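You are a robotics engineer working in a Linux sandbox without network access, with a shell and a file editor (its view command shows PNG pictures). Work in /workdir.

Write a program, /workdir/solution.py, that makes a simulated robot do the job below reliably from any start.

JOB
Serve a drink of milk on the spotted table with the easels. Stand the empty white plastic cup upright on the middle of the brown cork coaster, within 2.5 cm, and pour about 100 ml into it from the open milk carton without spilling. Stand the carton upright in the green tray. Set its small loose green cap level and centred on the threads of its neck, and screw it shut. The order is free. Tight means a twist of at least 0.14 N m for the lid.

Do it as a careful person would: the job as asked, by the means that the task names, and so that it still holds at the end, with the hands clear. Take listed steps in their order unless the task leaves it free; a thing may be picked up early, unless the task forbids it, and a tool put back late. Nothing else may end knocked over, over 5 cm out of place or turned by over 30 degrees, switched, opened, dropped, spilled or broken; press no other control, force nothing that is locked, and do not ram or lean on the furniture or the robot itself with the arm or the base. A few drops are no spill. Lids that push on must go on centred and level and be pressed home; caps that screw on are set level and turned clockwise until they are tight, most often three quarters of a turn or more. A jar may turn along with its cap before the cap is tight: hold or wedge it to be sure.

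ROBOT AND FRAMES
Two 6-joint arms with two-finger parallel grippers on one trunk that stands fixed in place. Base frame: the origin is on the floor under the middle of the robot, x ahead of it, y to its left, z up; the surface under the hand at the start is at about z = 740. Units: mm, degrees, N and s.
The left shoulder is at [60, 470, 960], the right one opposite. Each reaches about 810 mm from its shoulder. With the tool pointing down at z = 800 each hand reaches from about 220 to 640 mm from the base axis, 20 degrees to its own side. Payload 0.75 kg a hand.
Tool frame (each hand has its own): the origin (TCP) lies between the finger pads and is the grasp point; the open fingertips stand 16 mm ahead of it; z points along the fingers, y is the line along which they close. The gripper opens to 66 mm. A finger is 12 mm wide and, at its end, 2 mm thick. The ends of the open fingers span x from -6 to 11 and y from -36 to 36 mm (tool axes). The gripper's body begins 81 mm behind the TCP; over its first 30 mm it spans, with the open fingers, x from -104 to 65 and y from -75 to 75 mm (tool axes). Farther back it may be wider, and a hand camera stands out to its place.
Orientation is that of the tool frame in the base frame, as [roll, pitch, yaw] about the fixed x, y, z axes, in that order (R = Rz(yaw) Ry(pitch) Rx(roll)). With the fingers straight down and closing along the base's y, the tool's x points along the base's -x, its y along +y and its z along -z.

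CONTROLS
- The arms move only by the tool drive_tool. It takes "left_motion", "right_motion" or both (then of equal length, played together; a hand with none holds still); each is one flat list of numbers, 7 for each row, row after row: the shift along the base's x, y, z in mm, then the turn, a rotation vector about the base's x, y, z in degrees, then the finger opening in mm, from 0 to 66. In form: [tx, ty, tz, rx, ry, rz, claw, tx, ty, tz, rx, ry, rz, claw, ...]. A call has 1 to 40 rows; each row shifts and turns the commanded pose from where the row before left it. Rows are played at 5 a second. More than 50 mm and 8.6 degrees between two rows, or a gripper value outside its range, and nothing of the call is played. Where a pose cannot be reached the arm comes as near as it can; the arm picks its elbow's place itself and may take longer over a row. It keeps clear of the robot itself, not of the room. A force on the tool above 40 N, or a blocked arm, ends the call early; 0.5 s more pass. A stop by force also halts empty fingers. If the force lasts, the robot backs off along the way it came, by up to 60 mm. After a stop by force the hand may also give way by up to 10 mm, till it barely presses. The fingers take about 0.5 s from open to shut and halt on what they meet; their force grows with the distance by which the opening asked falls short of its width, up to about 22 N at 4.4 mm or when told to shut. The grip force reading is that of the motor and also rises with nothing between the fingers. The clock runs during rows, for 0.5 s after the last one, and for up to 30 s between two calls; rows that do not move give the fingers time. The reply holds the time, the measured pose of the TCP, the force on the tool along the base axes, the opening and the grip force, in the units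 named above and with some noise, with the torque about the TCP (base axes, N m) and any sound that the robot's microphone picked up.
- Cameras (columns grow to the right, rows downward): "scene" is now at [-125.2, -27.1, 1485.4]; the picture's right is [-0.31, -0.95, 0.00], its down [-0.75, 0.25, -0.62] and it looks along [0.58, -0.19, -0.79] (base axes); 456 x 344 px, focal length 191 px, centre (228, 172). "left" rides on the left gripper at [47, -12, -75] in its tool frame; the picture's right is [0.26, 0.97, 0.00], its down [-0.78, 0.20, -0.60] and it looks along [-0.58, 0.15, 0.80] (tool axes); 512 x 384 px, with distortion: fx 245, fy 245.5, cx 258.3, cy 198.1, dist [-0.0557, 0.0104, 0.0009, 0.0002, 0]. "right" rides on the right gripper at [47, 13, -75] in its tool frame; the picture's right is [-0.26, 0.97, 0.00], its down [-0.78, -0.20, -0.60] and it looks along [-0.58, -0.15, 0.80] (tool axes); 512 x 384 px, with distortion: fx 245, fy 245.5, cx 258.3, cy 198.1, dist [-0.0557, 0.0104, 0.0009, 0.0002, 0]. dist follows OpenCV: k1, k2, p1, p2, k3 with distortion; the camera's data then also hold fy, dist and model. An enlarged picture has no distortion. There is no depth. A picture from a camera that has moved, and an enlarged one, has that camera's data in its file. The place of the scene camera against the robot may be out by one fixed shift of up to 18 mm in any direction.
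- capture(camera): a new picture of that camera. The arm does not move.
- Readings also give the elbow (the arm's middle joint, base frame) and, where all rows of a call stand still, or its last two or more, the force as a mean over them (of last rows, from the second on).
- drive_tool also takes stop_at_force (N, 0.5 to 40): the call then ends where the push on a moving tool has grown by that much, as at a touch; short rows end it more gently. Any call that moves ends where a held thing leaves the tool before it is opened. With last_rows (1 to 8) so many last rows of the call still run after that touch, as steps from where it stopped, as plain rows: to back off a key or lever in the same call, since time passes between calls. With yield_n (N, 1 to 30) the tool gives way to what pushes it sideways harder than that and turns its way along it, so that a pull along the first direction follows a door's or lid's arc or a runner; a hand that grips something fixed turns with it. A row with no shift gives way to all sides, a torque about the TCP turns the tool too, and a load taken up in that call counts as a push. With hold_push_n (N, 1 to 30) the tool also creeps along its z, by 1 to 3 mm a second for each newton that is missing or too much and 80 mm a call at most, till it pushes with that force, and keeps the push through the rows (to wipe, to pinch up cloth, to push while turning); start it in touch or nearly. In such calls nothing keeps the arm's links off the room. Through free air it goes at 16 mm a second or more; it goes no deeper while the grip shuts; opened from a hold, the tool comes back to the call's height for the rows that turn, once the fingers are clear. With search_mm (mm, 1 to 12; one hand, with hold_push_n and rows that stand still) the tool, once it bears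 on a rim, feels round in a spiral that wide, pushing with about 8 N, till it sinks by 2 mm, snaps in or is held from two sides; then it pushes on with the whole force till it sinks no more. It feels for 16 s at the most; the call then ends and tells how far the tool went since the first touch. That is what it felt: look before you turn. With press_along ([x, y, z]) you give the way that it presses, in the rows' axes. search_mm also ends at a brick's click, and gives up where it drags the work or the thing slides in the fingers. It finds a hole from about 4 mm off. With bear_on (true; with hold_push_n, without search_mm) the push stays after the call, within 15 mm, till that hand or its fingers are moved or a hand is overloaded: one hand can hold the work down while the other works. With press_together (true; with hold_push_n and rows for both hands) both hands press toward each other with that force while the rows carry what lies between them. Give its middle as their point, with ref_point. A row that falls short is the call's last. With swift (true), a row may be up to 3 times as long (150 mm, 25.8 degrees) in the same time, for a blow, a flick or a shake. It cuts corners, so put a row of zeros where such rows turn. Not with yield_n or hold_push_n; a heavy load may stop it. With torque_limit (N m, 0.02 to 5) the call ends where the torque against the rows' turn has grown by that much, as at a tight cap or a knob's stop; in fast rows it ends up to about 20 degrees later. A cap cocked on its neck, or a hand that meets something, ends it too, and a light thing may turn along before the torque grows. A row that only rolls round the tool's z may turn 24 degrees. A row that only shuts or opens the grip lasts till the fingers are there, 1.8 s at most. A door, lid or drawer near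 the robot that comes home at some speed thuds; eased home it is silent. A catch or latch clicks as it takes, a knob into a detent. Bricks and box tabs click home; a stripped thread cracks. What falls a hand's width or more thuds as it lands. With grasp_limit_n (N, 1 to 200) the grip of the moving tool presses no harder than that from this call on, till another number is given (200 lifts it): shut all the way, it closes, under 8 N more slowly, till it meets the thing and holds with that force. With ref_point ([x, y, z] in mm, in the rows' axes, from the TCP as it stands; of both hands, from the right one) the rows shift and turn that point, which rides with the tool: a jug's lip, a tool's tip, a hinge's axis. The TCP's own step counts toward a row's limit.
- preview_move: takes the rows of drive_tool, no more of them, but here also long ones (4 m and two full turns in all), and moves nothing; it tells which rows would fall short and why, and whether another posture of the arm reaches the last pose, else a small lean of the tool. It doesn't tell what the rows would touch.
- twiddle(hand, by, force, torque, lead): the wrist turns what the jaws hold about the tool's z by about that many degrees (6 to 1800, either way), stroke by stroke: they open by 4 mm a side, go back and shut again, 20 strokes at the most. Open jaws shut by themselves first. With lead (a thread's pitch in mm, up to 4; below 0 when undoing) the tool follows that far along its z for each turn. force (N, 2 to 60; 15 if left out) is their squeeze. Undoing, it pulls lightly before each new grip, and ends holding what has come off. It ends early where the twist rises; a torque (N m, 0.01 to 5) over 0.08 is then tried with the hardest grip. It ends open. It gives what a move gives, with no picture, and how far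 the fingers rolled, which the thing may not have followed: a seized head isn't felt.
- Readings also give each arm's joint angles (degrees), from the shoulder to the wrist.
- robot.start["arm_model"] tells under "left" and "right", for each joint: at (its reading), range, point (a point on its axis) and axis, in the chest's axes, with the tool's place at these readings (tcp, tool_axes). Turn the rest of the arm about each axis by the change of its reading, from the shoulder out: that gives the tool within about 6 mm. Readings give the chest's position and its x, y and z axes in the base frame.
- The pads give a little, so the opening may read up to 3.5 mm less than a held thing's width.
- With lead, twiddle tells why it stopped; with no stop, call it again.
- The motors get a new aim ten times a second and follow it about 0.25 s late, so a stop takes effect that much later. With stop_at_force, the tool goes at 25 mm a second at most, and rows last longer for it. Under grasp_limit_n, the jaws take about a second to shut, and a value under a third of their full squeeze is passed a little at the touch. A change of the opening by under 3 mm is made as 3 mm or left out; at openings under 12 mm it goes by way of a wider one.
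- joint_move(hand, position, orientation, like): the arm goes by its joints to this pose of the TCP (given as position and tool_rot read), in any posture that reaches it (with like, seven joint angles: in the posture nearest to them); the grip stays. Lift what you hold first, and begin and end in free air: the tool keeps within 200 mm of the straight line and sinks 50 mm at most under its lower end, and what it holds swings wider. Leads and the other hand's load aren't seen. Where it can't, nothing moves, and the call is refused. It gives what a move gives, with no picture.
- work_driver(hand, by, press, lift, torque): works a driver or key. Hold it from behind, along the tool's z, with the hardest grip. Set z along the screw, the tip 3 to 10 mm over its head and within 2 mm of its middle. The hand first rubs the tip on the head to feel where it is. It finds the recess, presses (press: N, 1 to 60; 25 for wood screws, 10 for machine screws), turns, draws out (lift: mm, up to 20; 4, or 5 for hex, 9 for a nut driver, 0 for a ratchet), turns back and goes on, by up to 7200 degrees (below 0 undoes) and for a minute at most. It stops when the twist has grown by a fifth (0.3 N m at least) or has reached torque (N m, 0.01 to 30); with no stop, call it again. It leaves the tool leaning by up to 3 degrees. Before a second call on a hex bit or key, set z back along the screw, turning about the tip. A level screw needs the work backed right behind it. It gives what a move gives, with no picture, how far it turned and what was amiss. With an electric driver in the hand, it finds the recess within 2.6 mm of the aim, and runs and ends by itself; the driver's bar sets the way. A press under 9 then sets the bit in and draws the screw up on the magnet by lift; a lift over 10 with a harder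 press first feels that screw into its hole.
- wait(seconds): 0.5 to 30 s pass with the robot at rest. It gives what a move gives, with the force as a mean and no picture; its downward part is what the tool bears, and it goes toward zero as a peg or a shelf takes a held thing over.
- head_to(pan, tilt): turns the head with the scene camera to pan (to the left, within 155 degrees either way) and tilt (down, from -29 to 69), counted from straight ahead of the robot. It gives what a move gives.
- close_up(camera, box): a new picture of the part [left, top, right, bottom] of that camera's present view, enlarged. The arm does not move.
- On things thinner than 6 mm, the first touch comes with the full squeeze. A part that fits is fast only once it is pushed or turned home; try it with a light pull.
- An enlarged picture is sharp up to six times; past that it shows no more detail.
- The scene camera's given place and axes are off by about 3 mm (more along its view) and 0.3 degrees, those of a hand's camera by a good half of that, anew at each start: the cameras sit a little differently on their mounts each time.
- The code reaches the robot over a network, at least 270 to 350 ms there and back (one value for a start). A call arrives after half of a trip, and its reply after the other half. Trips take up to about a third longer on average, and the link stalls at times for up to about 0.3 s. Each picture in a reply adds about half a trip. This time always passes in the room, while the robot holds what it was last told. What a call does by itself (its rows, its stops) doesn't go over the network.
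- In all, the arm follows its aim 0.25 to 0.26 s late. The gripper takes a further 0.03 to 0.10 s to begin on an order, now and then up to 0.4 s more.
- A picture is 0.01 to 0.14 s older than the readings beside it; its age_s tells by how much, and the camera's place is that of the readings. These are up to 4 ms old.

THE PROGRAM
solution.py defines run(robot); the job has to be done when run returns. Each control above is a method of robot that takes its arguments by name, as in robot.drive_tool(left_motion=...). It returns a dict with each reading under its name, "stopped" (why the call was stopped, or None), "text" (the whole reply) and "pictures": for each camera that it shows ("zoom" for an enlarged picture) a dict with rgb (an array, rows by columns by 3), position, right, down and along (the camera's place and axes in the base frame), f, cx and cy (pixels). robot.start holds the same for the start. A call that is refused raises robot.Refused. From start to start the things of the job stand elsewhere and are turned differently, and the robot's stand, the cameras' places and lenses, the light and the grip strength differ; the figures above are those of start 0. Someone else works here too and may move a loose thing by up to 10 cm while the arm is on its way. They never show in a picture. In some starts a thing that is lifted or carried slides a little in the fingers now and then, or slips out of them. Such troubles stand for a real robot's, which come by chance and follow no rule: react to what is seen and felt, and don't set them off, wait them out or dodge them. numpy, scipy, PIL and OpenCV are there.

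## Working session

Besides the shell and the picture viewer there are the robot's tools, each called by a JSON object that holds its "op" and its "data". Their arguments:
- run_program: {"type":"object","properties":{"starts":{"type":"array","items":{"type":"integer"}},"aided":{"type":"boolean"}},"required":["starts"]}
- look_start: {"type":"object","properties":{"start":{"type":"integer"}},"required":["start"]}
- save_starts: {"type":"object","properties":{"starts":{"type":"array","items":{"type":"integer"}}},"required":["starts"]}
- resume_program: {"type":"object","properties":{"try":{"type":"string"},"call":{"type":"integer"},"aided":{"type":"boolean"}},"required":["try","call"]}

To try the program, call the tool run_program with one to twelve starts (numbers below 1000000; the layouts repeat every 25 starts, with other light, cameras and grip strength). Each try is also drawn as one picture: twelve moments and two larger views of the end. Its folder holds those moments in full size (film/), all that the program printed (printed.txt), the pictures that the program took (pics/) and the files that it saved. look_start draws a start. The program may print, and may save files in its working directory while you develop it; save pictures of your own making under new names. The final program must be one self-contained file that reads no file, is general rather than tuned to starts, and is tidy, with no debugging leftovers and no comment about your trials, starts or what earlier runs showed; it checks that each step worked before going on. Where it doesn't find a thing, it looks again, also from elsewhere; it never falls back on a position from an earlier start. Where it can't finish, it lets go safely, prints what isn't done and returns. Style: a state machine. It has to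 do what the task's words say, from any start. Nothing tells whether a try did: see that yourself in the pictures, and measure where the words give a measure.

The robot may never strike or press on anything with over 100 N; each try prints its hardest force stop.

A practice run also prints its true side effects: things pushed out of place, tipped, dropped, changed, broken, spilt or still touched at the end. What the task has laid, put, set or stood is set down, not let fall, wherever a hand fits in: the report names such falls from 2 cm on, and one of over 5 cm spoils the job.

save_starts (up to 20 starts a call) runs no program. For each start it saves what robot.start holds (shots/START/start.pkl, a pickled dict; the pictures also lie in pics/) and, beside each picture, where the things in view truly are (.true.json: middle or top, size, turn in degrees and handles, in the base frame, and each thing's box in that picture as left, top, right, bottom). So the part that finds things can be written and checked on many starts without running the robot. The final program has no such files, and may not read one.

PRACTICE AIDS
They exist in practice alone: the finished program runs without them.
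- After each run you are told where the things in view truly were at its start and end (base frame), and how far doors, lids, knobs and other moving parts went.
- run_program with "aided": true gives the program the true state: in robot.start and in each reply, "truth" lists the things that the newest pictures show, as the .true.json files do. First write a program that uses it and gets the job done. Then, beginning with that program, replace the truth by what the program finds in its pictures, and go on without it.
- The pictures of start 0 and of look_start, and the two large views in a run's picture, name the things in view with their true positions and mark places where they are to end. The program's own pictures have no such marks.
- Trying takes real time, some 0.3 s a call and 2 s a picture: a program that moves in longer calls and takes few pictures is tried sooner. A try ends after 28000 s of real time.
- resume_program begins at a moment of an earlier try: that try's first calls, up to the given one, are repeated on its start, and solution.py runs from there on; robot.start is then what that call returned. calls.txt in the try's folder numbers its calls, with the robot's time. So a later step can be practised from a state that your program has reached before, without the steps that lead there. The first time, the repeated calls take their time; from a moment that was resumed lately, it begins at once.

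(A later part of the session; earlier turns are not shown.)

```bash
cd /workdir && cat src/50_plan.py src/45_milk.py; cat exp/dev.py; cat tools/r.sh tools/b.sh
```

```text
# ---------------------------------------------------------------- planning

class Grasp:
    """A way to hold a thing: the tool's pose and the way out in the thing's frame, and what the fingers do.

    On the way in, the hand's camera looks at `shape` before it goes to each of the `stops`: a part
    of the way, and how exactly to stand there. A thing that slides by more than `give` is taken anew.
    """

    def __init__(self, kind, tool, way, opening, force, widths, penalty, stops, shape=None):
        self.kind, self.tool, self.way = kind, tool, np.array(way, float)
        self.stops, self.shape, self.depth_doubt = stops, shape or kind, 2.0 * (kind is CARTON)
        self.give, self.sway = {CARTON: (14.0, 2.0), CUP: (9.0, 4.0), CAP: (3.5, 0.5)}[kind]
        self.opening, self.force, self.widths, self.penalty = opening, force, widths, penalty
        self.before = tool.shifted(way)

    def holds(self, opening):
        return self.widths[0] < opening < self.widths[1]


def rim_grasp(side, pitch, flipped):
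    tool = Pose((0, side * 33.2, 71), turn([-side * 8.4, 0, 0]) @ aimed((0, 0, 0), 0, pitch, flipped).R)
    return Grasp(CUP, tool, -55 * tool.R[:, 2], 32, 8, (0.8, 12), 0.2 * (80 - pitch) + 2 * (not flipped), ((0.6, 2.5), (0, None)))


TOP_GRASPS = [Grasp(CARTON, aimed((0, 0, 165), 0, pitch, flipped), (0, 0, 65), 66, 200, (54, 63.5), 0.12 * abs(pitch - 75) + 1.5 * (not flipped), ((0.8, 1.3), (0, None)))
              for pitch, flipped in product((72, 88, 55, 38), (True, False))]
SIDE_GRASPS = [Grasp(CARTON, aimed((-7, 0, 97), 0, pitch), (-62, 0, 15), 66, 200, (54, 63.5), 0.1 * pitch, ((1, 1.3), (0.65, None), (0, None)), CARTON_BODY)
               for pitch in (5, 17, 29)]
RIM_GRASPS = [rim_grasp(*choice) for choice in product((1, -1), (80, 62), (True, False))]
CAP_GRASPS = [Grasp(CAP, aimed((0, 0, 17.5), 0, 90), (0, 0, 40), 44, 19, (24, 30), 0, ((0.4, 1.2), (0, 1.2)))]

Load = namedtuple("Load", "grasp hold origin")
Pick = namedtuple("Pick", "merit arm grasp pose before at")
Slide = namedtuple("Slide", "merit poses end")
Carry = namedtuple("Carry", "merit slide poses end")
Pour = namedtuple("Pour", "merit bonus heading side ready")

READY_TILT, FIRST_TILT, LAST_TILT = 66.0, 77.0, 110.0
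CAP_HEADINGS = (15, -10, 40)
BENDS = [(0, 0.5), (70, 0.5), (-70, 0.5), (0, 0.15), (0, 0.85), (140, 0.5), (-140, 0.5)]
CARTON_SKIN = np.concatenate([np.linspace(a, b, 12) for z in (0, *range(112, 193, 8))
                              for a, b in zip(rectangle(45, 30.5, z), np.roll(rectangle(45, 30.5, z), 1, 0))])


def best_of(options, enough=GOOD):
    """The first option that is good enough, else the best that will do at all, else None."""
    best = None
    for option in options:
        if option is not None and option[0] > (best[0] if best else LEAST):
            best = option
            if option[0] >= enough:
                break
    return best


def plan_picks(room, arms, pose, grasps):
    """All ways to take a thing where it stands, the best first. `pose` in each is turned to suit the grasp."""
    kind, picks = grasps[0].kind, []
    near = kind.name, "neck", "coaster", "carton" if pose.p[2] > TABLE + CARTON_TOP else "table"
    for arm, grasp, yaw in product(arms, grasps, range(0, 360, 20 if kind.round else 180)):
        thing = pose @ Pose(R=about_z(yaw))
        for q in arm.postures(thing @ grasp.before):
            path = arm.line(q, thing @ grasp.tool, step=24)
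            merit = room.merit(arm, path, grasp.opening, near=near)
            if merit > LEAST:
                picks.append(Pick(merit, arm, grasp, thing, q, path[-1]))
    return sorted(picks, key=lambda pick: pick.grasp.penalty - pick.merit - 0.03 * pick.arm.ease(pick.at))


def lifting(arm, q):
    """How easily the arm lifts the carton from a posture."""
    rise = arm.line(q, arm.tool(q).shifted(45 * UP), step=24)
    return arm.reserve(rise + [rise[-1] - (0, 1, 0, 0, 0, 0)]) if rise else -np.inf


def plan_slide(room, arm, q, load, other):
    """How to draw a carton that stands too far out over the table, until the arm can lift it; or None."""
    start = arm.tool(q)

    def ways():
        yield Slide(lifting(arm, q), [], q)
        for distance, swerve in product((35, 70, 105), (0, 25, -25, 50, -50)):
            end = start.shifted(distance * about_z(heading_of(arm.chain.shoulder - start.p) + swerve)[:, 0] + 3 * UP)
            path = arm.line(q, end, step=24)
            if path:
                skin = [arm.tool(stop).apply(load) for stop in (path[len(path) // 2], path[-1])]
                yield Slide(min(room.merit(arm, path, 60, near=("table",), other=other), room.floor_gap(np.concatenate(skin)),
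                                arm.reserve(path, lifted=False), lifting(arm, path[-1])), [end], path[-1])

    return best_of(ways(), FAIR)


def plan_carry(room, arm, q, kind, hold, goal, other=None):
    """The lowest clear way for a held thing to a goal pose; `hold` is the tool's pose in the thing's frame."""
    load, slide = hold.local(surface(kind)), Slide(AMPLE, [], q)
    if kind is CARTON and arm.tool(q).apply(load)[:, 2].min() < TABLE + 15:
        slide = plan_slide(room, arm, q, load, other)
        if slide is None:
            return None
    ends = arm.tool(slide.end), goal @ hold
    across = np.cross(UP, ends[1].p - ends[0].p)
    across /= max(length(across), 1e-9)

    def ways():
        for height in (22, 45, 72, 108, 150, 228):
            high, over = (end.shifted(max(0, TABLE + height - end.apply(load)[:, 2].min()) * UP) for end in ends)
            rise = arm.line(slide.end, high, step=24)
            for bend, turned in BENDS if rise and arm.postures(over) else ():
                middle = Pose((high.p + over.p) / 2 + bend * across, high.towards(over, turned).R)
                way = arm.line(rise[-1], middle, over, step=24)
                merit = room.merit(arm, way, 60, load, other=other)
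                fall = merit > LEAST and arm.line(way[-1], ends[1], step=24)
                if fall:
                    merit = min(merit, slide.merit, room.merit(arm, rise + fall, 60, near=("table", "coaster"), other=other),
                                arm.reserve(rise + way + fall) if kind is CARTON else AMPLE)
                    yield Carry(merit, slide.poses, [high, middle, over], fall[-1])

    return best_of(ways(), min(GOOD + 2, slide.merit))


def in_tray(tray, carton, margin=0.0):
    return bool(np.all(np.abs(tray.local(CARTON.corners(carton))[:, :2]) < np.array([100, 80]) - margin))


def tray_spots(tray, most_yaw=105):
    """Poses for the carton that leave room to the tray's walls."""
    for yaw, x, y in product(range(0, most_yaw + 1, 15), (0, -18, 18, -36, 36), (0, -15, 15, -30, 30)):
        spot = standing(*(tray.p[:2] + (x, y)), TABLE + TRAY_FLOOR, yaw)
        if in_tray(tray, spot, 12):
            yield spot


def table_spots(room, at):
    """Poses for the carton on the table between tray and coaster, out of the cup's way."""
    room, skin = room.changed(CARTON), surface(CARTON)
    across = np.linspace(at[TRAY].p, at[COASTER].p, 21)[8:15, :2]
    for yaw, x in product(range(0, 106, 15), (0, -30, 30, -60, 60, -90, 90, -120)):
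        spots = [standing(*(place + (x, 0)), TABLE, yaw) for place in across]
        spots = [spot for spot in spots if room.floor_gap(spot.apply(skin)) > GOOD - 2 and length((spot.p - at[CUP].p)[:2]) > 130]
        yield from spots[:1] + spots[2:][-1:]


def spout(cup, pour, tilt):
    """The tilted carton's pose: its lip over the cup, its body just clear of the rim and well above the table."""
    R = about_z(pour.heading) @ about_y(tilt) @ about_z(-pour.side)
    lip = LIP_RADIUS * about_z(pour.side)[:, 0] + NECK_TOP * UP
    pose = Pose(cup.p - 8 * about_z(pour.heading)[:, 0] - R @ lip, R)
    points = pose.apply(CARTON_SKIN) - cup.p
    off_rim = np.maximum(length(points[:, :2]) - CUP_RADIUS - 6, 0)
    return pose.shifted(max(np.max(CUP_HEIGHT + 10 - 1.5 * off_rim - points[:, 2]), 70 - points[:, 2].min()) * UP)


def shadowed(eye, points, balls):
    """Which points have a ball in their line of sight."""
    return np.any(length(np.cross(balls[:, None, :3] - eye, unit(points - eye))) < balls[:, 3:] + 3, 0)


def plan_pours(room, arm, hold, cup, scene):
    """All ways to tilt the carton over the cup with the milk's level in view, the best first.

    The bonus goes to a short fall of the milk, and to a carton whose top the scene camera sees.
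    """
    load, eye, pours = hold.local(surface(CARTON)), scene.pose.p, []
    wall = far_wall(cup, eye, np.array([35.0, 52.0])).reshape(-1, 3)
    for heading, side in product(range(40, 290, 10), (90, -90, 75, -75, 55, -55, 25, -25, 0)):
        pour = Pour(0, 0, heading, side, None)
        for q in arm.postures(spout(cup, pour, READY_TILT) @ hold):
            poses = [spout(cup, pour, tilt) for tilt in (FIRST_TILT, 92, LAST_TILT)]
            blocked = np.any([hidden(scene, wall, [CARTON.corners(pose, 4)]) for pose in poses], 0)
            path = arm.line(q, *[pose @ hold for pose in poses], step=24) if blocked.mean() < 0.4 else None
            merit = room.merit(arm, path, 60, load, near=("cup",))
            if merit > LEAST:
                balls = np.concatenate([arm.balls(stop, 60) for stop in (path[-1], path[-4])])
                blocked |= shadowed(eye, wall, balls)
                top = poses[1].apply(circle(30, CARTON_TOP, 12))
                seen = (1 - shadowed(eye, top, balls).mean()) * (poses[1].R[:, 2] @ unit(eye - top[0]) > 0.12)
                fall = poses[1].apply(NECK_TOP * UP)[2] - LIP_RADIUS - cup.p[2] - CUP_HEIGHT
                pours.append(Pour(min(merit, arm.reserve(path + path[::-1]), AMPLE - 45 * blocked.mean()),
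                                  0.2 * (56 - fall) + 2.5 * seen, heading, side, q))
    return sorted((pour for pour in pours if pour.merit > LEAST), key=lambda pour: -worth(pour, AMPLE) - 0.02 * pour.merit)


def worth(pour, merit):
    return min(pour.merit, merit, GOOD) + pour.bonus


def plan_way_to_pour(room, arm, q, hold, cup, pours):
    """The best of the pours that the carton can be carried to from posture q, as (merit, pour, carry), or None."""
    def ways():
        for pour in [pour for pour in pours if pour.ready[4] * q[4] > 0][:5]:
            carry = plan_carry(room, arm, q, CARTON, hold, spout(cup, pour, READY_TILT))
            if carry and np.abs(carry.end - pour.ready).max() < 5:
                yield worth(pour, carry.merit), pour, carry

    return best_of(ways())


def plan_serving(room, arm, spots, cup, scene, reach=lambda spot: (AMPLE,)):
    """A side pick of the carton, at one of the spots, that leads to a pour: (merit, pick, how it gets there), or None."""
    empty = room.changed(CARTON).changed(CUP, cup)
    pours = {grasp: plan_pours(empty, arm, grasp.tool, cup, scene) for grasp in SIDE_GRASPS}

    def promise(pick):
        return min(pick.merit, max((worth(pour, AMPLE) for pour in pours[pick.grasp] if pour.ready[4] * pick.at[4] > 0), default=0))

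    def ways():
        picks = [pick for spot in spots for pick in plan_picks(empty.changed(CARTON, spot), [arm], spot, SIDE_GRASPS) if promise(pick)]
        for pick in sorted(picks, key=lambda pick: pick.grasp.penalty - min(promise(pick), lifting(arm, pick.at)) - 0.03 * arm.ease(pick.at))[:60]:
            move = reach(pick.pose)
            if move:
                way = plan_way_to_pour(empty, arm, pick.at, pick.grasp.tool, cup, pours[pick.grasp])
                yield way and (min(pick.merit, move[0], way[1].merit, way[2].merit), pick, move)

    return best_of(islice(ways(), 15))


def plan_move(room, picks, goals, other=None):
    """The best pick and the goal to which it carries a thing, as (merit, pick, goal), or None."""
    def ways():
        for pick in picks:
            arm, grasp, empty = pick.arm, pick.grasp, room.changed(pick.grasp.kind)
            for goal in goals(pick.pose):
                for q in arm.postures(goal @ grasp.before):
                    merit = q[4] * pick.at[4] > 0 and empty.merit(arm, arm.line(q, goal @ grasp.tool, step=24), near=("table", "coaster"))
                    if merit > LEAST:
                        carry = plan_carry(empty, arm, pick.at, grasp.kind, grasp.tool, goal, other)
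                        yield carry and (min(pick.merit, carry.merit, merit), pick, goal)

    return best_of(islice(ways(), 8))


def carton_picks(room, arms, pose):
    """The ways to take the carton and move it, best from above."""
    picks = plan_picks(room, arms, pose, TOP_GRASPS) + plan_picks(room, arms, pose, SIDE_GRASPS)
    merits = {id(pick): plan_slide(room.changed(CARTON), pick.arm, pick.at, pick.grasp.tool.local(surface(CARTON)), None) for pick in picks}
    return sorted((pick for pick in picks if merits[id(pick)]), key=lambda pick: -min(merits[id(pick)].merit, pick.merit, GOOD))


def either_way(spots):
    return [spot @ Pose(R=about_z(yaw)) for spot in spots for yaw in (0, 180)]


def plan_staging(room, arms, at, cup, scene):
    """A move of the carton to where the right hand can take it to pour: (merit, pick, goal), or None."""
    picks = carton_picks(room, arms, at[CARTON])
    plans = (plan_serving(room, arms[0], spots, cup, scene, lambda spot: plan_move(room, picks, lambda _: either_way([spot])))
             for spots in (tray_spots(at[TRAY]), table_spots(room, at)))
    serving = best_of(plans, FAIR + 2)
    return serving and (serving[0], *serving[2][1:])


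def plan_storing(room, arms, at):
    """Any move of the carton into the tray: (merit, pick, goal), or None."""
    spots = either_way(tray_spots(at[TRAY], 165))
    return plan_move(room, carton_picks(room, arms, at[CARTON]), lambda pose: sorted(spots, key=lambda spot: abs(wrap(spot.yaw - pose.yaw)))[::5])


def over_neck(carton):
    """Poses for the cap from which it goes straight down onto the neck."""
    return [standing(*carton.apply((NECK_TOP + 20) * UP), heading) for heading in CAP_HEADINGS]


def plan_capping(room, arm, at, other):
    """A pick of the cap from which it gets over the neck, as (merit, pick), or None."""
    picks = plan_picks(room, [arm], at[CAP], CAP_GRASPS)[:5]
    ways = ((pick, plan_carry(room.changed(CAP), arm, pick.at, CAP, pick.grasp.tool, goal, other))
            for pick in picks for goal in over_neck(at[CARTON]))
    return best_of((carry and (min(pick.merit, carry.merit), pick) for pick, carry in ways), min([GOOD] + [pick.merit for pick in picks[:1]]))


def plan_standing(room, arms, at, start, grasp, hold):
    """A carry of the carton, from the posture `start`, to where in the tray the right hand can hold it while the left one caps it.

    Returns (merit, carry, spot), or None.
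    """
    (right, left), room, stands = arms, room.changed(CARTON), []
    loose = CAP in at and not left.load and at[CAP].p[2] < TABLE + CARTON_TOP
    for spot in tray_spots(at[TRAY]):
        there = room.changed(CARTON, spot)
        capping = left.postures(over_neck(spot)[0] @ CAP_GRASPS[0].tool)
        for q in right.postures(spot @ hold):
            merit = there.merit(right, right.line(q, (spot @ hold).shifted(spot.R @ grasp.way), step=24), near=("carton", "table"))
            if merit > LEAST and q[4] * start[4] > 0 and capping:
                seated = left.chain.solve(left.chain.tool(capping[0]).shifted(-25 * UP), capping[0])
                rolls = [np.r_[seated[:5], roll] for roll in range(-180, 180, 20)]
                picks = [pick.merit for pick in plan_picks(there, [left], at[CAP], CAP_GRASPS)] if loose else [AMPLE]
                merit = min(merit, there.gaps(left, rolls, 38, near=("carton", "neck"), other=right.balls(q, 60)).min(),
                            2 * left.ease(capping[0]), right.reserve([q, q]), max(picks, default=0), GOOD + 6)
                stands.append((merit, 0.03 * right.ease(q) + 0.05 * left.ease(capping[0]), spot))

    def ways():
        for merit, _, spot in sorted(stands, key=lambda stand: -stand[0] - stand[1])[:12]:
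            carry = plan_carry(room, right, start, CARTON, hold, spot, left.balls(left.q, left.opening))
            if carry:
                capping = plan_capping(room.changed(CARTON, spot), left, {**at, CARTON: spot}, right.balls(carry.end, 60)) if loose else (AMPLE,)
                yield capping and (min(merit, carry.merit, capping[0]), carry, spot)

    return best_of(ways(), min(GOOD, max((stand[0] for stand in stands), default=0)) - 2)


# ---------------------------------------------------------------- the milk in the cup

def wall_radius(height):
    return 22.0 + 12.0 * height / CUP_HEIGHT


def volume_at(level):
    """Millilitres that fill the cup to a height above its foot."""
    floor = 2.0
    low, high = wall_radius(floor), wall_radius(level)
    return np.pi / 3000 * max(level - floor, 0) * (low ** 2 + low * high + high ** 2)


def far_wall(cup, eye, heights):
    """Points on the part of the inner wall that faces the eye, in rows of equal height."""
    angles = np.radians(heading_of(cup.p - eye) + np.linspace(-40, 40, 41))
    radii = wall_radius(heights)[:, None]
    return cup.p + np.stack([radii * np.cos(angles), radii * np.sin(angles), heights[:, None] + 0 * angles], -1)


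class Gauge:
    """Reads the milk's level on the cup's far wall, against a picture of the empty cup."""

    HEIGHTS = np.arange(76, 2, -0.5)

    def __init__(self, cup, view, hiders):
        self.empty, self.seen = self.unroll(cup, view, hiders)

    def unroll(self, cup, view, hiders):
        """The wall's brightness by height and angle, and where it is in sight."""
        eye = view.pose.p
        wall = far_wall(cup, eye, self.HEIGHTS)
        pixels = view.project(wall)
        at_rim = view.on_level(pixels, cup.p[2] + CUP_HEIGHT)
        colour = view.sample(pixels)
        seen = (length((at_rim - cup.p)[..., :2]) < CUP_RADIUS - 2.5) & ~hidden(view, wall, hiders) & (colour.max(-1) > 35)
        return cv2.GaussianBlur(logs(colour).mean(-1), (0, 0), 1.5), seen

    def read(self, cup, view, hiders):
        """Millilitres in the cup; 0 while no level shows."""
        light, seen = self.unroll(cup, view, hiders)
        change, seen = light - self.empty, seen & self.seen
        rise = np.ma.masked_array(change[6:] - change[:-6], ~(seen[6:] & seen[:-6]))
        edge = np.where(rise.count(1) >= 10, np.ma.median(rise, 1).filled(0), 0)
        row = np.argmax(edge)
        return volume_at(self.HEIGHTS[row + 3]) if edge[row] > 0.07 else 0.0


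import pickle as _pickle, time as _time, traceback as _tb, io as _io, base64 as _b64, zlib as _z, sys as _sys
np.set_printoptions(precision=1,suppress=True,linewidth=220)
NAMES=dict(carton='long life milk carton',cup='plastic cup',coaster='cork coaster back',tray='finished work tray',cap='lid')
_dbg=None; _R=None; RESUME=None
def D(*a):
    if _dbg: print(f'[{_R.n} {_R.last["t"]:.0f}]',*a,file=_dbg,flush=True)
class Logged:
    def __init__(s,robot):
        s._r=robot; s.start=robot.start; s.Refused=robot.Refused; s.log=[('start',robot.start)]; s.last=robot.start; s.n=0; s.tag=''; s.truth={}
        s._truth(robot.start)
    def _truth(s,r):
        for t in r.get('truth',[]):
            o=s.truth.get(t['name']); s.truth[t['name']]=t
            if o and t.get('centre') and t['name'] in NAMES.values() and length(np.array(o['centre'])-t['centre'])>4:
                held=[NAMES[a.load.grasp.kind.name] for a in s.job.arms if a.load] if hasattr(s,'job') else []
                if t['name'] not in held: D('   TRUTH MOVED',t['name'],o['centre'],'->',t['centre'],t['yaw'],t.get('tilt'))
    def __getattr__(s,name):
        if name=='job': raise AttributeError
        def call(**k):
            r=getattr(s._r,name)(**k); s.n+=1; s._truth(r)
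            if 'left_position' in r: s.last=r
            s.log.append((name,s.tag,k,r,None if 'left_position' in r else {a:b for a,b in s.last.items() if a!='pictures'}))
            if r.get('stopped'): D('   STOP',r['stopped'])
            for key in r:
                if 'sound' in key or 'heard' in key: D('   SOUND',key,r[key])
            return r
        return call
    def save(s): _pickle.dump(s.log,open('log.pkl','wb'))
def _globals():
    G={id(v):k for k,v in globals().items() if isinstance(v,(type,Shape))}
    for k in ('TOP_GRASPS','SIDE_GRASPS','RIM_GRASPS','CAP_GRASPS'):
        for i,g in enumerate(globals()[k]): G[id(g)]=f'{k}[{i}]'
    return G
def checkpoint(robot,name,obj):
    G=_globals()
    class P(_pickle.Pickler):
        def persistent_id(s,o): return 'ROBOT' if o is robot else G.get(id(o))
    P(open(f'cp_{robot.n}_{name}.pkl','wb')).dump((robot.n,name,obj))
def restore(robot):
    class U(_pickle.Unpickler):
        def persistent_load(s,k): return robot if k=='ROBOT' else eval(k)
    robot.n,name,obj=U(_io.BytesIO(_z.decompress(_b64.b64decode(RESUME)))).load(); return name,obj
def tr(kind):
    t=_R.truth.get(NAMES[kind.name]); return t and (t['centre'],t['yaw'],t.get('tilt'))
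def _patch():
    import functools
    def wrap_(cls,name,after=None,before=None):
        f=getattr(cls,name)
        @functools.wraps(f)
        def g(*a,**k):
            b=before and before(*a,**k); r=f(*a,**k)
            if after: after(r,b,*a,**k)
            return r
        setattr(cls,name,g)
    G=_globals()
    def st(name):
        def before(job):
            _R.tag=name; D('==',name,'cpu',round(_time.process_time()))
            if name not in('begin','choose'): checkpoint(_R,name,job)
        wrap_(Job,name,None,before)
    STATES='begin survey recover stage_carton store_carton set_carton take_cup set_cup take_carton pour stand_carton take_cap seat_cap screw_cap let_go wind_up'.split()
    for n in STATES: st(n)
    def fit(r,b,sh,pose,views,*a,**k):
        c=_sys._getframe(2).f_code.co_name
        if c in('search','__init__'): return
        if c=='refit': c=_sys._getframe(3).f_code.co_name
        if c=='follow_load': c={'check_load':'check','tilt_to':'tilt'}.get(_sys._getframe(4).f_code.co_name,c)+_R.tag[:3]
        _R.log.append(('cmd','fit',G.get(id(sh)),(_R.n,c,pose.p,pose.R,r[0].p,r[0].R,[(v.pose.p,v.pose.R) for v in views],r[1],k.get('hiders',()))))
        kind=sh if isinstance(sh,Kind) else CARTON
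        D('  fit',G.get(id(sh)),c,f'sh {r[1]:.2f} d',pose.gap(r[0]),'mid',r[0].apply([0,0,(NECK_TOP if kind is CARTON else 2*kind.half[2])/2]),round(r[0].yaw),round(r[0].tilt),'true',tr(kind))
    wrap_(Shape,'fit',fit)
    wrap_(Kind,'search',lambda r,b,k,*a,**kw:D('  search',k.name,r and (r[0].p,round(r[1],2))))
    wrap_(Arm,'sight',lambda r,b,arm,*a:D('  sight',arm.side,r,b.gap(arm.pose)),lambda arm,*a:arm.pose)
    wrap_(Arm,'go',lambda r,b,arm,*p,**k:D('  go',arm.side[0],p[-1].p,'gap',arm.pose.gap(p[-1]),'calls',_R.n-b,'open',arm.opening,'F',np.array(_R.last[arm.side+'_ft_force'])),lambda *a,**k:_R.n)
    wrap_(Arm,'grip',lambda r,b,arm,*a:D('  grip',arm.side[0],a,arm.opening,_R.last[arm.side+'_grip_force'],'moved',b.gap(arm.pose)[:3]),lambda arm,*a:arm.pose)
    wrap_(Arm,'roll',lambda r,b,arm,a,**k:D('  roll',round(a),'q5',round(arm.read_q[5]),'twist',round(arm.twist,2),'open',arm.opening,arm.pose.p,tr(CAP),tr(CARTON)))
    wrap_(Arm,'relax',lambda r,b,arm:D('  relax',b.gap(arm.pose)),lambda arm:arm.pose)
    wrap_(Arm,'jump',lambda r,b,arm,q:D('  jump',arm.side[0],b,'->',q),lambda arm,q:arm.q)
    wrap_(Hands,'take',None,lambda j,p:D('  pick',p.arm.side,G.get(id(p.grasp)),'yaw',round(p.pose.yaw),'merit',round(p.merit),p.at))
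    wrap_(Hands,'carry',None,lambda j,arm,c:D('  carry merit',round(c.merit),'SLIDE'*len(c.slide),[p.p for p in c.slide+c.poses],'q',arm.q,'burden',round(arm.burden(arm.q),1)))
    wrap_(Eyes,'check_load',lambda r,b,j,arm:D('  LOAD',arm.load.grasp.kind.name,'slide',round(arm.slide,1),'SLID'*bool(arm.slide>0.6*arm.load.grasp.give),'tilt',round(arm.carried.tilt),arm.carried.apply([0,0,(NECK_TOP if arm.load.grasp.kind is CARTON else 2*arm.load.grasp.kind.half[2])/2]),tr(arm.load.grasp.kind)))
    wrap_(Hands,'set_down',lambda r,b,j,arm,g:D('  set',arm.carried.p-g.p,tr(arm.load.grasp.kind)))
    wrap_(Job,'fill',lambda r,b,j,p:print(f'pour h{p.heading} s{p.side} m{p.merit:.0f}'),lambda j,p:D('  pour',p))
    def tilt(r,b,j,p,t,**k):
        c=j.right.carried; _R.log.append(('cmd','pour',_R.last['t'],(c.p,c.R,j.at[CUP].p,r))); D('  TILT',round(t,1),round(c.tilt,1),'ml',round(r,1))
    wrap_(Job,'tilt_to',tilt)
    wrap_(Job,'measure_cap',lambda r,b,j:D('  MISS',r,'hold',j.left.load.hold.inverse().p))
    wrap_(Room,'put_easel',lambda r,b,room,*a:(D('  easel',np.array(a)),_R.log.append(('cmd','scene',None,(_R.job.scene.pose.p,_R.job.scene.pose.R)))))
    def tinit(self,*a): Exception.__init__(self,*a); D('!! TROUBLE',*a)
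    Trouble.__init__=tinit
    wrap_(Job,'recover',None,None)
    def guard(name):
        f=getattr(Job,name)
        @functools.wraps(f)
        def g(*a,**k):
            try: return f(*a,**k)
            except (ValueError,LookupError): D('!! TROUBLE BUG',_tb.format_exc()); raise
        setattr(Job,name,g)
    for n in STATES+['choose']: guard(n)
    wrap_(Eyes,'in_sight',lambda r,b,j,k:r<0.95 and D('  in_sight',k.name,round(r,2)))
def main(robot):
    if RESUME:
        name,job=restore(robot); robot.job=job; job.begin,b=getattr(job,name),job.begin; job.work()
    else: robot.job=Job(robot); robot.job.work()
def run(robot):
    global _dbg,_R
    _R=robot=Logged(robot); _dbg=open('debug.txt','w'); _patch()
    try: main(robot)
    finally: robot.save(); print('calls',robot.n,'t',robot.last['t'],'cpu',round(_time.process_time()))
#!/bin/bash
# r.sh checkpoint.pkl files... : build with embedded checkpoint
cp=$1; shift; /workdir/tools/b.sh "$@"
python -c "
import zlib,base64; print('RESUME=',base64.b64encode(zlib.compress(open('$cp','rb').read())))" >> /workdir/solution.py
#!/bin/bash
cd /workdir; cat src/[0-8]*.py exp/dev.py "$@" > solution.py
python -c "
import runpy; d=runpy.run_path('solution.py'); assert 'run' in d and 'main' in d; print('built')"
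```

```bash
cd /workdir && cat src/30_arm.py
```

```text
# ---------------------------------------------------------------- arms

class Chain:
    """Kinematics of one arm: waist, shoulder, elbow, forearm roll, wrist pitch, wrist roll."""

    def __init__(self, model, chest):
        points = np.array(model["point"], float)
        self.shoulder = points[1] + chest
        self.sense = np.sign(model["axis"][0][2])
        self.upper = length(points[3] - points[1])
        self.fore = length(points[5] - points[3])
        self.hand = length(model["tcp"] - points[5])
        upper = (points[3] - points[1]) @ about_z(self.sense * model["at"][0])
        self.crook = np.degrees(np.arctan2(upper[0], upper[2])) - model["at"][1]
        self.low, self.high = np.delete(np.array(model["range"], float), 2, 0).T

    def frames(self, q):
        """Elbow, wrist and tool pose."""
        waist = about_z(self.sense * q[0])
        elbow = self.shoulder + self.upper * waist @ about_y(q[1] + self.crook)[:, 2]
        fore = waist @ about_y(q[1] + q[2])
        wrist = elbow + self.fore * fore[:, 2]
        R = fore @ about_z(self.sense * q[3]) @ about_y(q[4]) @ about_z(self.sense * q[5])
        return elbow, wrist, Pose(wrist + self.hand * R[:, 2], R)

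    def tool(self, q):
        return self.frames(q)[2]

    def postures(self, pose):
        """The elbow-up joint angles for a tool pose, with the wrist either way round."""
        wrist = pose.p - self.hand * pose.R[:, 2] - self.shoulder
        span = length(wrist)
        if not abs(self.upper - self.fore) < span < self.upper + self.fore:
            return []
        lean = np.degrees(np.arctan2(length(wrist[:2]), wrist[2]))
        upper = lean - np.degrees(np.arccos((self.upper ** 2 + span ** 2 - self.fore ** 2) / (2 * self.upper * span)))
        fore = lean + np.degrees(np.arccos((self.fore ** 2 + span ** 2 - self.upper ** 2) / (2 * self.fore * span)))
        waist = heading_of(wrist)
        M = (about_z(waist) @ about_y(fore)).T @ pose.R
        pitch = np.degrees(np.arccos(np.clip(M[2, 2], -1, 1)))
        roll, spin = heading_of(M[:, 2]), heading_of((-M[2, 0], M[2, 1]))
        arm = [self.sense * waist, upper - self.crook, fore - upper + self.crook]
        return [np.array(arm + [wrap(self.sense * (roll + flip)), sign * pitch, wrap(self.sense * (spin + flip))])
                for flip, sign in ((0, 1), (180, -1))]

    def solve(self, pose, near):
        options = [near + wrap(q - near) for q in self.postures(pose)]
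        return min(options, key=lambda q: np.abs(q - near).sum()) if options else None


class Arm:
    """One arm, moved in true table coordinates.

    `error` holds what the readings lack (six joint offsets and a shift of the base), and is
    filtered from the cloth as the hand's camera sees it. `slack` and `PLAY` describe how far
    each soft joint trails its command, so that commands can lead by as much.
    """

    PLAY = np.array([0.2, 1.05, 0.5, 0.2, 0.25, 0.2])
    MARGIN = np.array([5.0, 5.0, 40.0, 5.0, 5.0, 5.0])
    FINGER = np.array([[3, 2, 11, 5], [2, 5, 0, 9], [0, 9, -18, 15], [-12, 14, -42, 17], [12, 14, -42, 17]], float)
    BODY = np.array([[x, y, -88, 22] for x in (-10, 10) for y in (-57, -28, 0, 28, 57)]
                    + [[52, -10, -84, 15], [52, 10, -84, 15], [35, 0, -98, 16], [-48, 0, -122, 18], [-72, 0, -116, 26],
                       [-91, 0, -112, 26], [0, 0, -128, 40], [0, 0, -165, 42], [0, 0, -200, 45]], float)

    def __init__(self, robot, side):
        self.robot, self.side = robot, side
        self.chain = Chain(robot.start["arm_model"][side], np.array(robot.start["chest position"], float))
        self.error = np.zeros(9)
        self.spread = np.diag(np.array([1.1, 0.5, 0.6, 2.2, 1.6, 2.5, 15.0, 15.0, 3.0]) ** 2)
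        self.slack = self.unloaded_slack = self.lead = np.zeros(6)
        self.read(robot.start)
        self.command = self.read_pose
        view = View(robot.start["pictures"][side])
        self.mount = self.given_mount = self.read_pose.inverse() @ view.pose
        fingers, share = FINGERS.fit(Pose(), [view.placed(self.mount)], (3, 3, 3, 0, 0, 0), (5, 3, 2, 1, 1))
        if share > 0.4:
            self.mount = self.mount.shifted(-fingers.p)
        self.sighted_at = None
        self.claw, self.strength = 66.0, 12.4
        self.load = self.exit = None

    def read(self, reply):
        side = self.side
        self.read_pose = Pose(reply[side + "_position"],
                              Rotation.from_euler("xyz", reply[side + "_tool_rot"], degrees=True).as_matrix())
        coarse = np.delete(np.array(reply[side + "_joint angles"], float), 2)
        fine = self.chain.solve(self.read_pose, coarse)
        self.read_q = coarse if fine is None else np.clip(fine, coarse - 0.06, coarse + 0.06)
        self.opening = reply[side + "_opening"]
        self.twist = -np.dot(reply[side + "_ft_torque"], self.read_pose.R[:, 2])
        self.time = reply["t"]

    @property
    def q(self):
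        return self.read_q + self.error[:6]

    @property
    def pose(self):
        return self.tool(self.q)

    @property
    def carried(self):
        return self.pose @ self.load.hold.inverse()

    @property
    def slide(self):
        """How far the load has slid down in the fingers."""
        return self.load.hold.p[2] - self.load.grasp.tool.p[2]

    @property
    def slipping(self):
        return self.slide > self.load.grasp.give

    @property
    def holds(self):
        return self.load is not None and self.load.grasp.holds(self.opening)

    def tool(self, q):
        return self.chain.tool(q).shifted(self.error[6:])

    def sag(self, q):
        """By how much the command has to lead each joint against the arm's weight."""
        elbow, _, tool = self.chain.frames(q)
        outward = about_z(self.chain.sense * q[0])[:, 0]
        return self.slack + [0, -0.0028 * (tool.p - self.chain.shoulder) @ outward, -0.0012 * (tool.p - elbow) @ outward, 0, 0, 0]

    def balls(self, q, opening):
        """The arm as balls (x, y, z, radius): the fingers' come first."""
        elbow, wrist, tool = self.chain.frames(q)
        hand = np.r_[self.FINGER + (0, opening / 2, 0, 0), (self.FINGER + (0, opening / 2, 0, 0)) * (1, -1, 1, 1), self.BODY]
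        parts = np.linspace(0, 0.85, 6)[:, None]
        links = np.r_[elbow + parts * (wrist - elbow), elbow + parts[1:4] * (self.chain.shoulder - elbow)]
        return np.c_[np.r_[tool.apply(hand[:, :3]), links] + self.error[6:], np.r_[hand[:, 3], [40.0] * len(links)]]

    def hulls(self):
        """The fingers, the hand's parts and the links as they stand, each as the corners of a convex body."""
        balls = self.balls(self.q, self.opening)
        corners = balls[:, None, :3] + balls[:, None, 3:] * np.r_[np.eye(3), -np.eye(3)]
        return [part.reshape(-1, 3) for part in np.split(corners, (5, 10, 23, 26, 29, 35))]

    def ease(self, path):
        """How many degrees the postures stay from the joints' limits and from a straight wrist."""
        path = np.atleast_2d(path)
        return min((path - self.chain.low - self.MARGIN).min(), (self.chain.high - 5 - path).min(), abs(path[:, 4]).min() - 8)

    def burden(self, q):
        """The shoulder's torque in N m with the carton in the hand."""
        elbow, wrist, tool = self.chain.frames(q)
        reaches = (np.array([elbow, wrist, tool.p]) - self.chain.shoulder) @ about_z(self.chain.sense * q[0])[:, 0]
        return reaches @ (8.5, 8.5, 10.0) / 1000

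    def reserve(self, path, lifted=True):
        """How easily the arm takes the carton along a path, on the scale of `Room.merit`.

        The shoulder raises only so much, and a stretched arm that draws in takes its own friction for a blow.
        """
        merits = [np.inf]
        for a, b in zip(path, path[1:]):
            rising, folding = b[1] < a[1] - 0.1, b[2] > a[2] + 0.1
            merits.append(2 * (a[2] - (56 if rising and folding else 46)))
            if rising and lifted:
                merits.append(4 + 20 * (self.strength - self.burden(a)))
        return min(merits)

    def postures(self, pose):
        return [q for q in self.chain.postures(pose.shifted(-self.error[6:])) if self.ease(q) > 0]

    def line(self, q, *poses, step=12.0):
        """Joint path from q along straight lines through the poses; None if the arm can't follow."""
        path = [q]
        for goal in poses:
            start = self.tool(path[-1])
            gap = start.gap(goal)
            count = int(max(length(gap[:3]) / step, length(gap[3:]) / (step / 3))) + 1
            for part in np.arange(1, count + 1) / count:
                q = self.chain.solve(start.towards(goal, part).shifted(-self.error[6:]), path[-1])
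                if q is None or self.ease(q) < -3 or np.abs(q - path[-1]).max() > 1.6 * step:
                    return None
                path.append(q)
        return path

    # ---- sight

    def view(self, picture):
        """A hand picture, placed by the corrected readings."""
        view = View(picture)
        fresh = self.chain.solve(view.pose @ self.given_mount.inverse(), self.read_q)
        if fresh is not None and np.abs(fresh - self.read_q).max() < 1.0:
            self.read_q = fresh
        return view.placed(self.pose @ self.mount)

    def sight(self, picture, cloth):
        """Corrects the readings by the cloth in a picture of the hand's camera; tells whether it could."""
        located = cloth.locate([self.view(picture)], *((6.0, 50.0) if self.sighted_at is None else (1.5, 14.0)))
        return located is not None and self.correct(*located)

    def correct(self, camera, spread):
        """Takes in the camera's true pose, unless it is far from what the readings allow."""
        known = self.spread
        if self.sighted_at is not None:
            moved = min(1.0, 0.15 + np.abs(self.read_q - self.sighted_at).max() / 25)
            known = known + np.diag((moved * np.array([0.2, 0.15, 0.15, 0.1, 0.15, 0.1, 0.8, 0.8, 0.8])) ** 2)
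        before, H = self.error, np.zeros((6, 9))
        for _ in range(3):
            seen = self.pose @ self.mount
            H[:3, 6:] = np.eye(3)
            for i in range(6):
                H[:, i] = seen.gap(self.tool(self.q + 0.1 * np.eye(6)[i]) @ self.mount) / 0.1
            weight = np.linalg.inv(H @ known @ H.T + spread + np.diag([0.03] * 3 + [0.003] * 3))
            miss = seen.gap(camera) + H @ (self.error - before)
            self.error = before + known @ H.T @ weight @ miss
        if miss @ weight @ miss > 60:
            self.error = before
            return False
        self.spread = known - known @ H.T @ weight @ H @ known
        self.sighted_at = self.read_q
        return True

    def align(self, shift):
        """Corrects the readings by a shift that a known thing shows."""
        self.error = self.error + np.r_[np.zeros(6), shift]
        self.spread[6:, 6:] += np.outer(shift, shift)

    # ---- motion

    def play_rows(self, rows, **options):
        reply = self.robot.drive_tool(**{self.side + "_motion": [float(x) for row in rows for x in row]}, **options)
        return self.take_reply(reply)

    def take_reply(self, reply):
        """After a stop, the robot's own aim is where the tool stands."""
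        self.read(reply)
        if reply["stopped"]:
            self.command, self.lead = self.read_pose, np.zeros(6)
            raise Stopped(reply["stopped"])

    def drive(self, joints, sharp=6.0, free=True):
        """Plays one row for each set of true joint angles, leading each joint through its friction.

        In free air the lead is dropped at the end, lest the joints creep on, and what they fall short by is learned.
        """
        aims, last, lead = [], self.q, self.lead
        for q in joints:
            lead = np.clip(lead + sharp * (q - last), -self.PLAY, self.PLAY)
            aims.append(q - self.error[:6] + self.sag(q) + lead)
            last = q
        aims += [aims[-1]] * 2 + [aims[-1] - lead] * free
        poses = [self.command] + [self.chain.tool(aim) for aim in aims]
        rows = []
        for a, b in zip(poses, poses[1:]):
            step = a.gap(b)
            count = int(max(length(step[:3]) / 48, length(step[3:]) / 8.4)) + 1
            rows += [[*step / count, self.claw]] * count
        for first in range(0, len(rows), 40):
            self.play_rows(rows[first:first + 40])
        self.command, self.lead = poses[-1], lead * (not free)
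        if free and np.abs(last - self.q).max() > 6:
            raise Trouble("the arm has not got to where it was sent")
        if free:
            short = (last - self.q) * (np.abs(lead) > 0.9 * self.PLAY)
            self.slack = np.clip(self.slack + short - 0.5 * np.clip(short, -0.5, 0.5), -3, 3)
            self.unloaded_slack = self.unloaded_slack if self.load else self.slack

    def jump(self, q):
        """Goes by the joints to a posture in free air."""
        aim = q - self.error[:6] + self.sag(q)
        pose = self.chain.tool(aim)
        self.take_reply(self.robot.joint_move(
            hand=self.side, position=pose.p.tolist(), like=np.insert(aim, 2, 0.0).tolist(),
            orientation=Rotation.from_matrix(pose.R).as_euler("xyz", degrees=True).tolist()))
        self.command, self.lead = pose, np.zeros(6)

    def follow(self, path, speed=1.0, free=True):
        """Follows a joint path, starting and ending gently. Speed 1 is about 150 mm/s."""
        path = np.array([self.q, *path[1:]])
        poses = [self.tool(q) for q in path]
        gaps = np.array([a.gap(b) for a, b in zip(poses, poses[1:])])
        cost = np.max([length(gaps[:, :3]) / 30, length(gaps[:, 3:]) / 6, np.abs(np.diff(path, axis=0)).max(1) / 9], 0)
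        along = np.r_[0, np.cumsum(cost / speed + 1e-6)]
        legs = np.linspace(0, along[-1], int(along[-1] / 30) + 2)
        for start, end in zip(legs, legs[1:]):
            count = int(end - start + min(5, 3 * np.sqrt(end - start))) + 1
            pace = np.minimum(np.minimum(np.arange(count), np.arange(count)[::-1]) + 1, 5)
            times = start + (end - start) * np.cumsum(pace) / pace.sum()
            self.drive(np.transpose([np.interp(times, along, joint) for joint in path.T]), free=free)

    def go(self, *poses, speed=1.0, within=None, free=True):
        """Takes the tool along straight lines through the poses."""
        path = self.line(self.q, *poses)
        if path is None:
            raise Trouble("the arm can't follow that way")
        self.follow(path, speed, free)
        if within:
            self.settle(poses[-1], within)

    def settle(self, goal, within, tries=6):
        """Nudges the joints through their friction until the tool stands at the goal."""
        for attempt in range(tries):
            gap = self.pose.gap(goal)
            q = self.chain.solve(goal.shifted(-self.error[6:]), self.q)
            if q is None or max(length(gap[:3]), length(gap[3:])) < within * (1 + 0.1 * attempt):
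                return
            self.drive([np.where(np.abs(q - self.q) > (0.06, 0.06, 0.08, 0.15, 0.15, 0.4), q, self.q)], sharp=1e3)

    def relax(self):
        """Takes the command back to where the tool stands, so that it neither bears nor presses."""
        self.lead, self.slack = np.zeros(6), self.unloaded_slack
        self.drive([self.q], free=False)

    def lower(self, distance, beyond):
        """Goes down until the hand or its load bears on something; tells whether it does."""
        start = self.pose
        for depth in distance + beyond * np.arange(1, 4):
            self.go(start.shifted(-depth * UP), speed=0.25, free=False)
            if depth - (start.p[2] - self.pose.p[2]) > 0.6 * beyond:
                return True
        return False

    def roll(self, angle):
        """Turns the tool about its own axis, and nothing else."""
        count = int(abs(angle) / 8) + 1
        step = self.command.R[:, 2] * angle / count
        self.play_rows([[0, 0, 0, *step, self.claw]] * count + [[0] * 6 + [self.claw]] * 2)
        self.command = self.command.turned(count * step)

    def grip(self, opening, force=200):
        self.claw = opening
        self.play_rows([[0] * 6 + [opening]] * 3, grasp_limit_n=force)
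```

```bash
cd /workdir && ls runs | tail -8; ls runs/033_start1/*.pkl; tools/r.sh runs/033_start1/cp_84_pour.pkl; cat tools/s.py tools/pe.py tools/pv.py
```

```text
031_start8
032_start8
033_start1
033_start10
033_start15
033_start4
033_start5
033_start7
runs/033_start1/cp_11_stage_carton.pkl
runs/033_start1/cp_170_stand_carton.pkl
runs/033_start1/cp_184_recover.pkl
runs/033_start1/cp_186_survey.pkl
runs/033_start1/cp_202_recover.pkl
runs/033_start1/cp_204_survey.pkl
runs/033_start1/cp_217_recover.pkl
runs/033_start1/cp_219_survey.pkl
runs/033_start1/cp_232_recover.pkl
runs/033_start1/cp_234_survey.pkl
runs/033_start1/cp_23_set_carton.pkl
runs/033_start1/cp_247_recover.pkl
runs/033_start1/cp_249_survey.pkl
runs/033_start1/cp_262_recover.pkl
runs/033_start1/cp_264_wind_up.pkl
runs/033_start1/cp_32_let_go.pkl
runs/033_start1/cp_35_survey.pkl
runs/033_start1/cp_42_take_cup.pkl
runs/033_start1/cp_53_set_cup.pkl
runs/033_start1/cp_62_let_go.pkl
runs/033_start1/cp_65_survey.pkl
runs/033_start1/cp_71_take_carton.pkl
runs/033_start1/cp_84_pour.pkl
runs/033_start1/log.pkl
built
import sys,glob,re
for d in sorted(glob.glob(f'/workdir/runs/{sys.argv[1]}*')):
    try: L=open(d+'/debug.txt').read().replace('np.float64','').splitlines()
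    except FileNotFoundError: print(d,'no debug'); continue
    print('##',d.split('/')[-1],' '.join(re.sub(r'_GRASPS','',m.group(1)[0]+m.group(2)) for l in L for m in [re.search(r'pick (\w+) (\S+)',l)] if m))
    sh={}
    for l in L:
        m=re.search(r'fit (\w+) (\w+) sh ([\d.]+)',l)
        if m: sh.setdefault(m.group(1)[:8]+':'+m.group(2)[:8],[]).append(float(m.group(3)))
        if any(k in l for k in('TROUBLE','SOUND','SLID ')): print('  ',l[:150])
    if len(sys.argv)>2: print('   min:',' '.join(f'{k}={min(v):.2f}' for k,v in sh.items()))
    T=[(float(m.group(1)),float(m.group(2))) for l in L for m in [re.search(r'TILT \S+ (\S+) ml (\S+)',l)] if m]
    print('   pour',' '.join(f'{t:.0f}:{v:.0f}' for t,v in T if v>0))
    R=[(int(m.group(1)),m.group(2)) for l in L for m in [re.search(r'roll (\S+) q5 \S+ twist (\S+)',l)] if m]
    M=[m.group(1) for l in L for m in [re.search(r'MISS (\[.*?\] hold \[.*?\])',l)] if m]
    print('   cap',M[-1:] ,len(M),'turned',sum(a for a,_ in R if a>0),' '.join(t for a,t in R[-5:]))
exec(open('/workdir/tools/lib.py').read())
import re
for run in sys.argv[1:]:
    L=load(run); T={}; rows=[]
    for e in L:
        if e[0] not in('cmd','start'):
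            for t in e[3].get('truth',[]): T[t['name']]=t
        if e[0]=='cmd' and e[1]=='pour':
            c=Pose(e[3][0],e[3][1]); t=T['long life milk carton']; off=np.array(T['plastic cup']['centre'])-e[3][2]-41.5*UP
            h=heading_of(c.R[:,2]); d=(np.array(t['centre'])-off-c.apply([0,0,101.5]))@about_z(h)
            rows.append(f"{c.tilt:.0f}/{t['tilt']} {d.round().astype(int)}")
    print(run,[l for l in open(rundir(run)+'/printed.txt') if l.startswith('pour')][:1],'off',off.round(),*[rows[i] for i in np.linspace(0,len(rows)-3,7).astype(int)],sep=' | ')
exec(open('/workdir/tools/lib.py').read())
# pv.py run... : frames of the pours
ims=[];lab=[]; N=6
for run in sys.argv[1:]:
    L=load(run); k=[]
    for e in L:
        if e[0]=='close_up': last=e[3]['pictures']['zoom']
        if e[0]=='cmd' and e[1]=='pour': k.append((last['rgb'],e[3][3],Pose(e[3][0],e[3][1]).tilt))
    first=next((i for i,x in enumerate(k) if x[1]>0),len(k)-1)
    k=k[max(first-1,0):]
    for i in [*np.linspace(0,max(len(k)-4,0),N-1).astype(int),-1]: ims.append(k[i][0][70:,110:345]); lab.append(f'{run[9:]} {k[i][2]:.0f}d {k[i][1]:.0f}ml')
mont(ims,N,labels=lab)
```

{"op": "resume_program", "data": {"try": "033_start1", "call": 84, "aided": true}}

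```text
start 1: the program ran to its end; ended at 474 s after 153 calls; force stops 0; side effects: none; picture: runs/034_start1/film.png
truly, at the start (base frame, mm): plastic cup middle [508.0, -62.0, 782.0], turned -14.0 degrees; cork coaster back middle [399.0, -140.0, 742.0], turned -123.0 degrees; long life milk carton middle [326.0, -18.0, 842.0], turned -125.0 degrees; finished tray top [390.0, 140.0, 744.0], turned -90.0 degrees; near table easel board middle [623.0, 278.0, 909.0], turned to 56.2 degrees (shut 20.0, open 80.0); flower painting middle [589.0, 328.0, 885.0], turned -90.0 degrees; lid middle [350.0, 270.0, 745.0], turned -180.0 degrees; finished work tray middle [390.0, 140.0, 752.0], turned -90.0 degrees; coloured pencil middle [328.0, -249.0, 744.0], turned -160.0 degrees; pencil sketch middle [455.0, -125.0, 740.0], its own corners [[446.0, 57.0, 740.0], [281.0, -73.0, 740.0], [464.0, -307.0, 741.0], [629.0, -177.0, 740.0]], 100% lying open
truly, at the end (base frame, mm): plastic cup middle [407.0, -134.0, 786.0], turned -1.0 degrees; cork coaster back middle [400.0, -142.0, 742.0], turned -124.0 degrees; long life milk carton middle [356.0, 143.0, 845.0], turned -90.0 degrees; lid middle [356.0, 143.0, 945.0], turned -106.0 degrees; pencil sketch middle [415.0, -585.0, 740.0], its own corners [[515.0, -485.0, 740.0], [305.0, -496.0, 740.0], [315.0, -685.0, 740.0], [525.0, -674.0, 740.0]], 100% lying open; blank canvas middle [604.0, -482.0, 952.0], turned -90.0 degrees; far table easel board middle [593.0, -472.0, 909.0], turned to 56.2 degrees (shut 20.0, open 80.0); flower painting middle [589.0, 328.0, 885.0], turned -90.0 degrees; near table easel board middle [623.0, 278.0, 909.0], turned to 56.2 degrees (shut 20.0, open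 80.0); finished work tray middle [390.0, 140.0, 752.0], turned -90.0 degrees
truly, parts that move: near table easel board turns from 20 (shut) to 80 (open) degrees: 56.2 at the start, 56.2 to 56.2 on the way, 56.2 at the end; far table easel board turns from 20 (shut) to 80 (open) degrees: 56.2 at the start, 56.2 to 56.2 on the way, 56.2 at the end
pour h100 s90 m13
Done: 126 ml served, carton shut and in the tray.
calls 237 t 471.1 cpu 20
```

```bash
cd /workdir && python tools/s.py 034; python tools/pe.py 034_start1; python tools/pv.py 034_start1; grep TILT runs/034_start1/debug.txt | tail -22
```

```text
## 034_start1 lCAP[0]
   pour 78:75 79:75 79:75 79:75 80:75 81:75 82:75 83:75 83:75 86:75 86:75 88:75 89:75 90:75 91:75 92:75 94:75 95:73 96:75 98:74 99:75 100:54 101:72 103:75 103:108 104:122 89:116 90:126
   cap ['[-0.2 -0.1  4.8] hold [ 0.6  0.1 20.9]'] 3 turned 271 0.1 0.15 -0.06 0.27 0.3
034_start1 | ['pour h100 s90 m13\n'] | off | [  1. -12.   0.] | 66/66 [0 1 0] | 79/79 [1 1 0] | 83/83 [1 1 0] | 88/88 [1 1 2] | 94/94 [1 0 1] | 99/99 [1 2 1] | 104/104 [2 2 1]
[110 236]   TILT 81.6 81.5 ml 75.1
[112 238]   TILT 82.8 83.1 ml 75.1
[114 240]   TILT 84.0 83.4 ml 75.1
[116 243]   TILT 85.2 85.7 ml 75.1
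[118 246]   TILT 86.4 86.4 ml 75.1
[120 248]   TILT 87.6 87.7 ml 75.1
[122 251]   TILT 88.8 88.7 ml 75.1
[124 254]   TILT 90.0 90.2 ml 75.1
[126 256]   TILT 91.2 91.3 ml 75.1
[128 259]   TILT 92.4 92.3 ml 75.1
[130 261]   TILT 93.7 93.8 ml 75.1
[132 264]   TILT 94.9 95.1 ml 72.7
[134 266]   TILT 96.1 95.9 ml 75.1
[136 269]   TILT 97.3 97.5 ml 73.9
[138 271]   TILT 98.5 98.6 ml 75.1
[140 274]   TILT 99.7 99.9 ml 54.3
[142 276]   TILT 101.1 100.8 ml 71.5
[144 279]   TILT 102.3 102.6 ml 75.1
[146 282]   TILT 103.4 103.2 ml 107.5
[148 284]   TILT 103.7 104.1 ml 121.5
[150 288]   TILT 89.7 89.3 ml 115.8
[153 294]   TILT 89.7 89.8 ml 125.9
```

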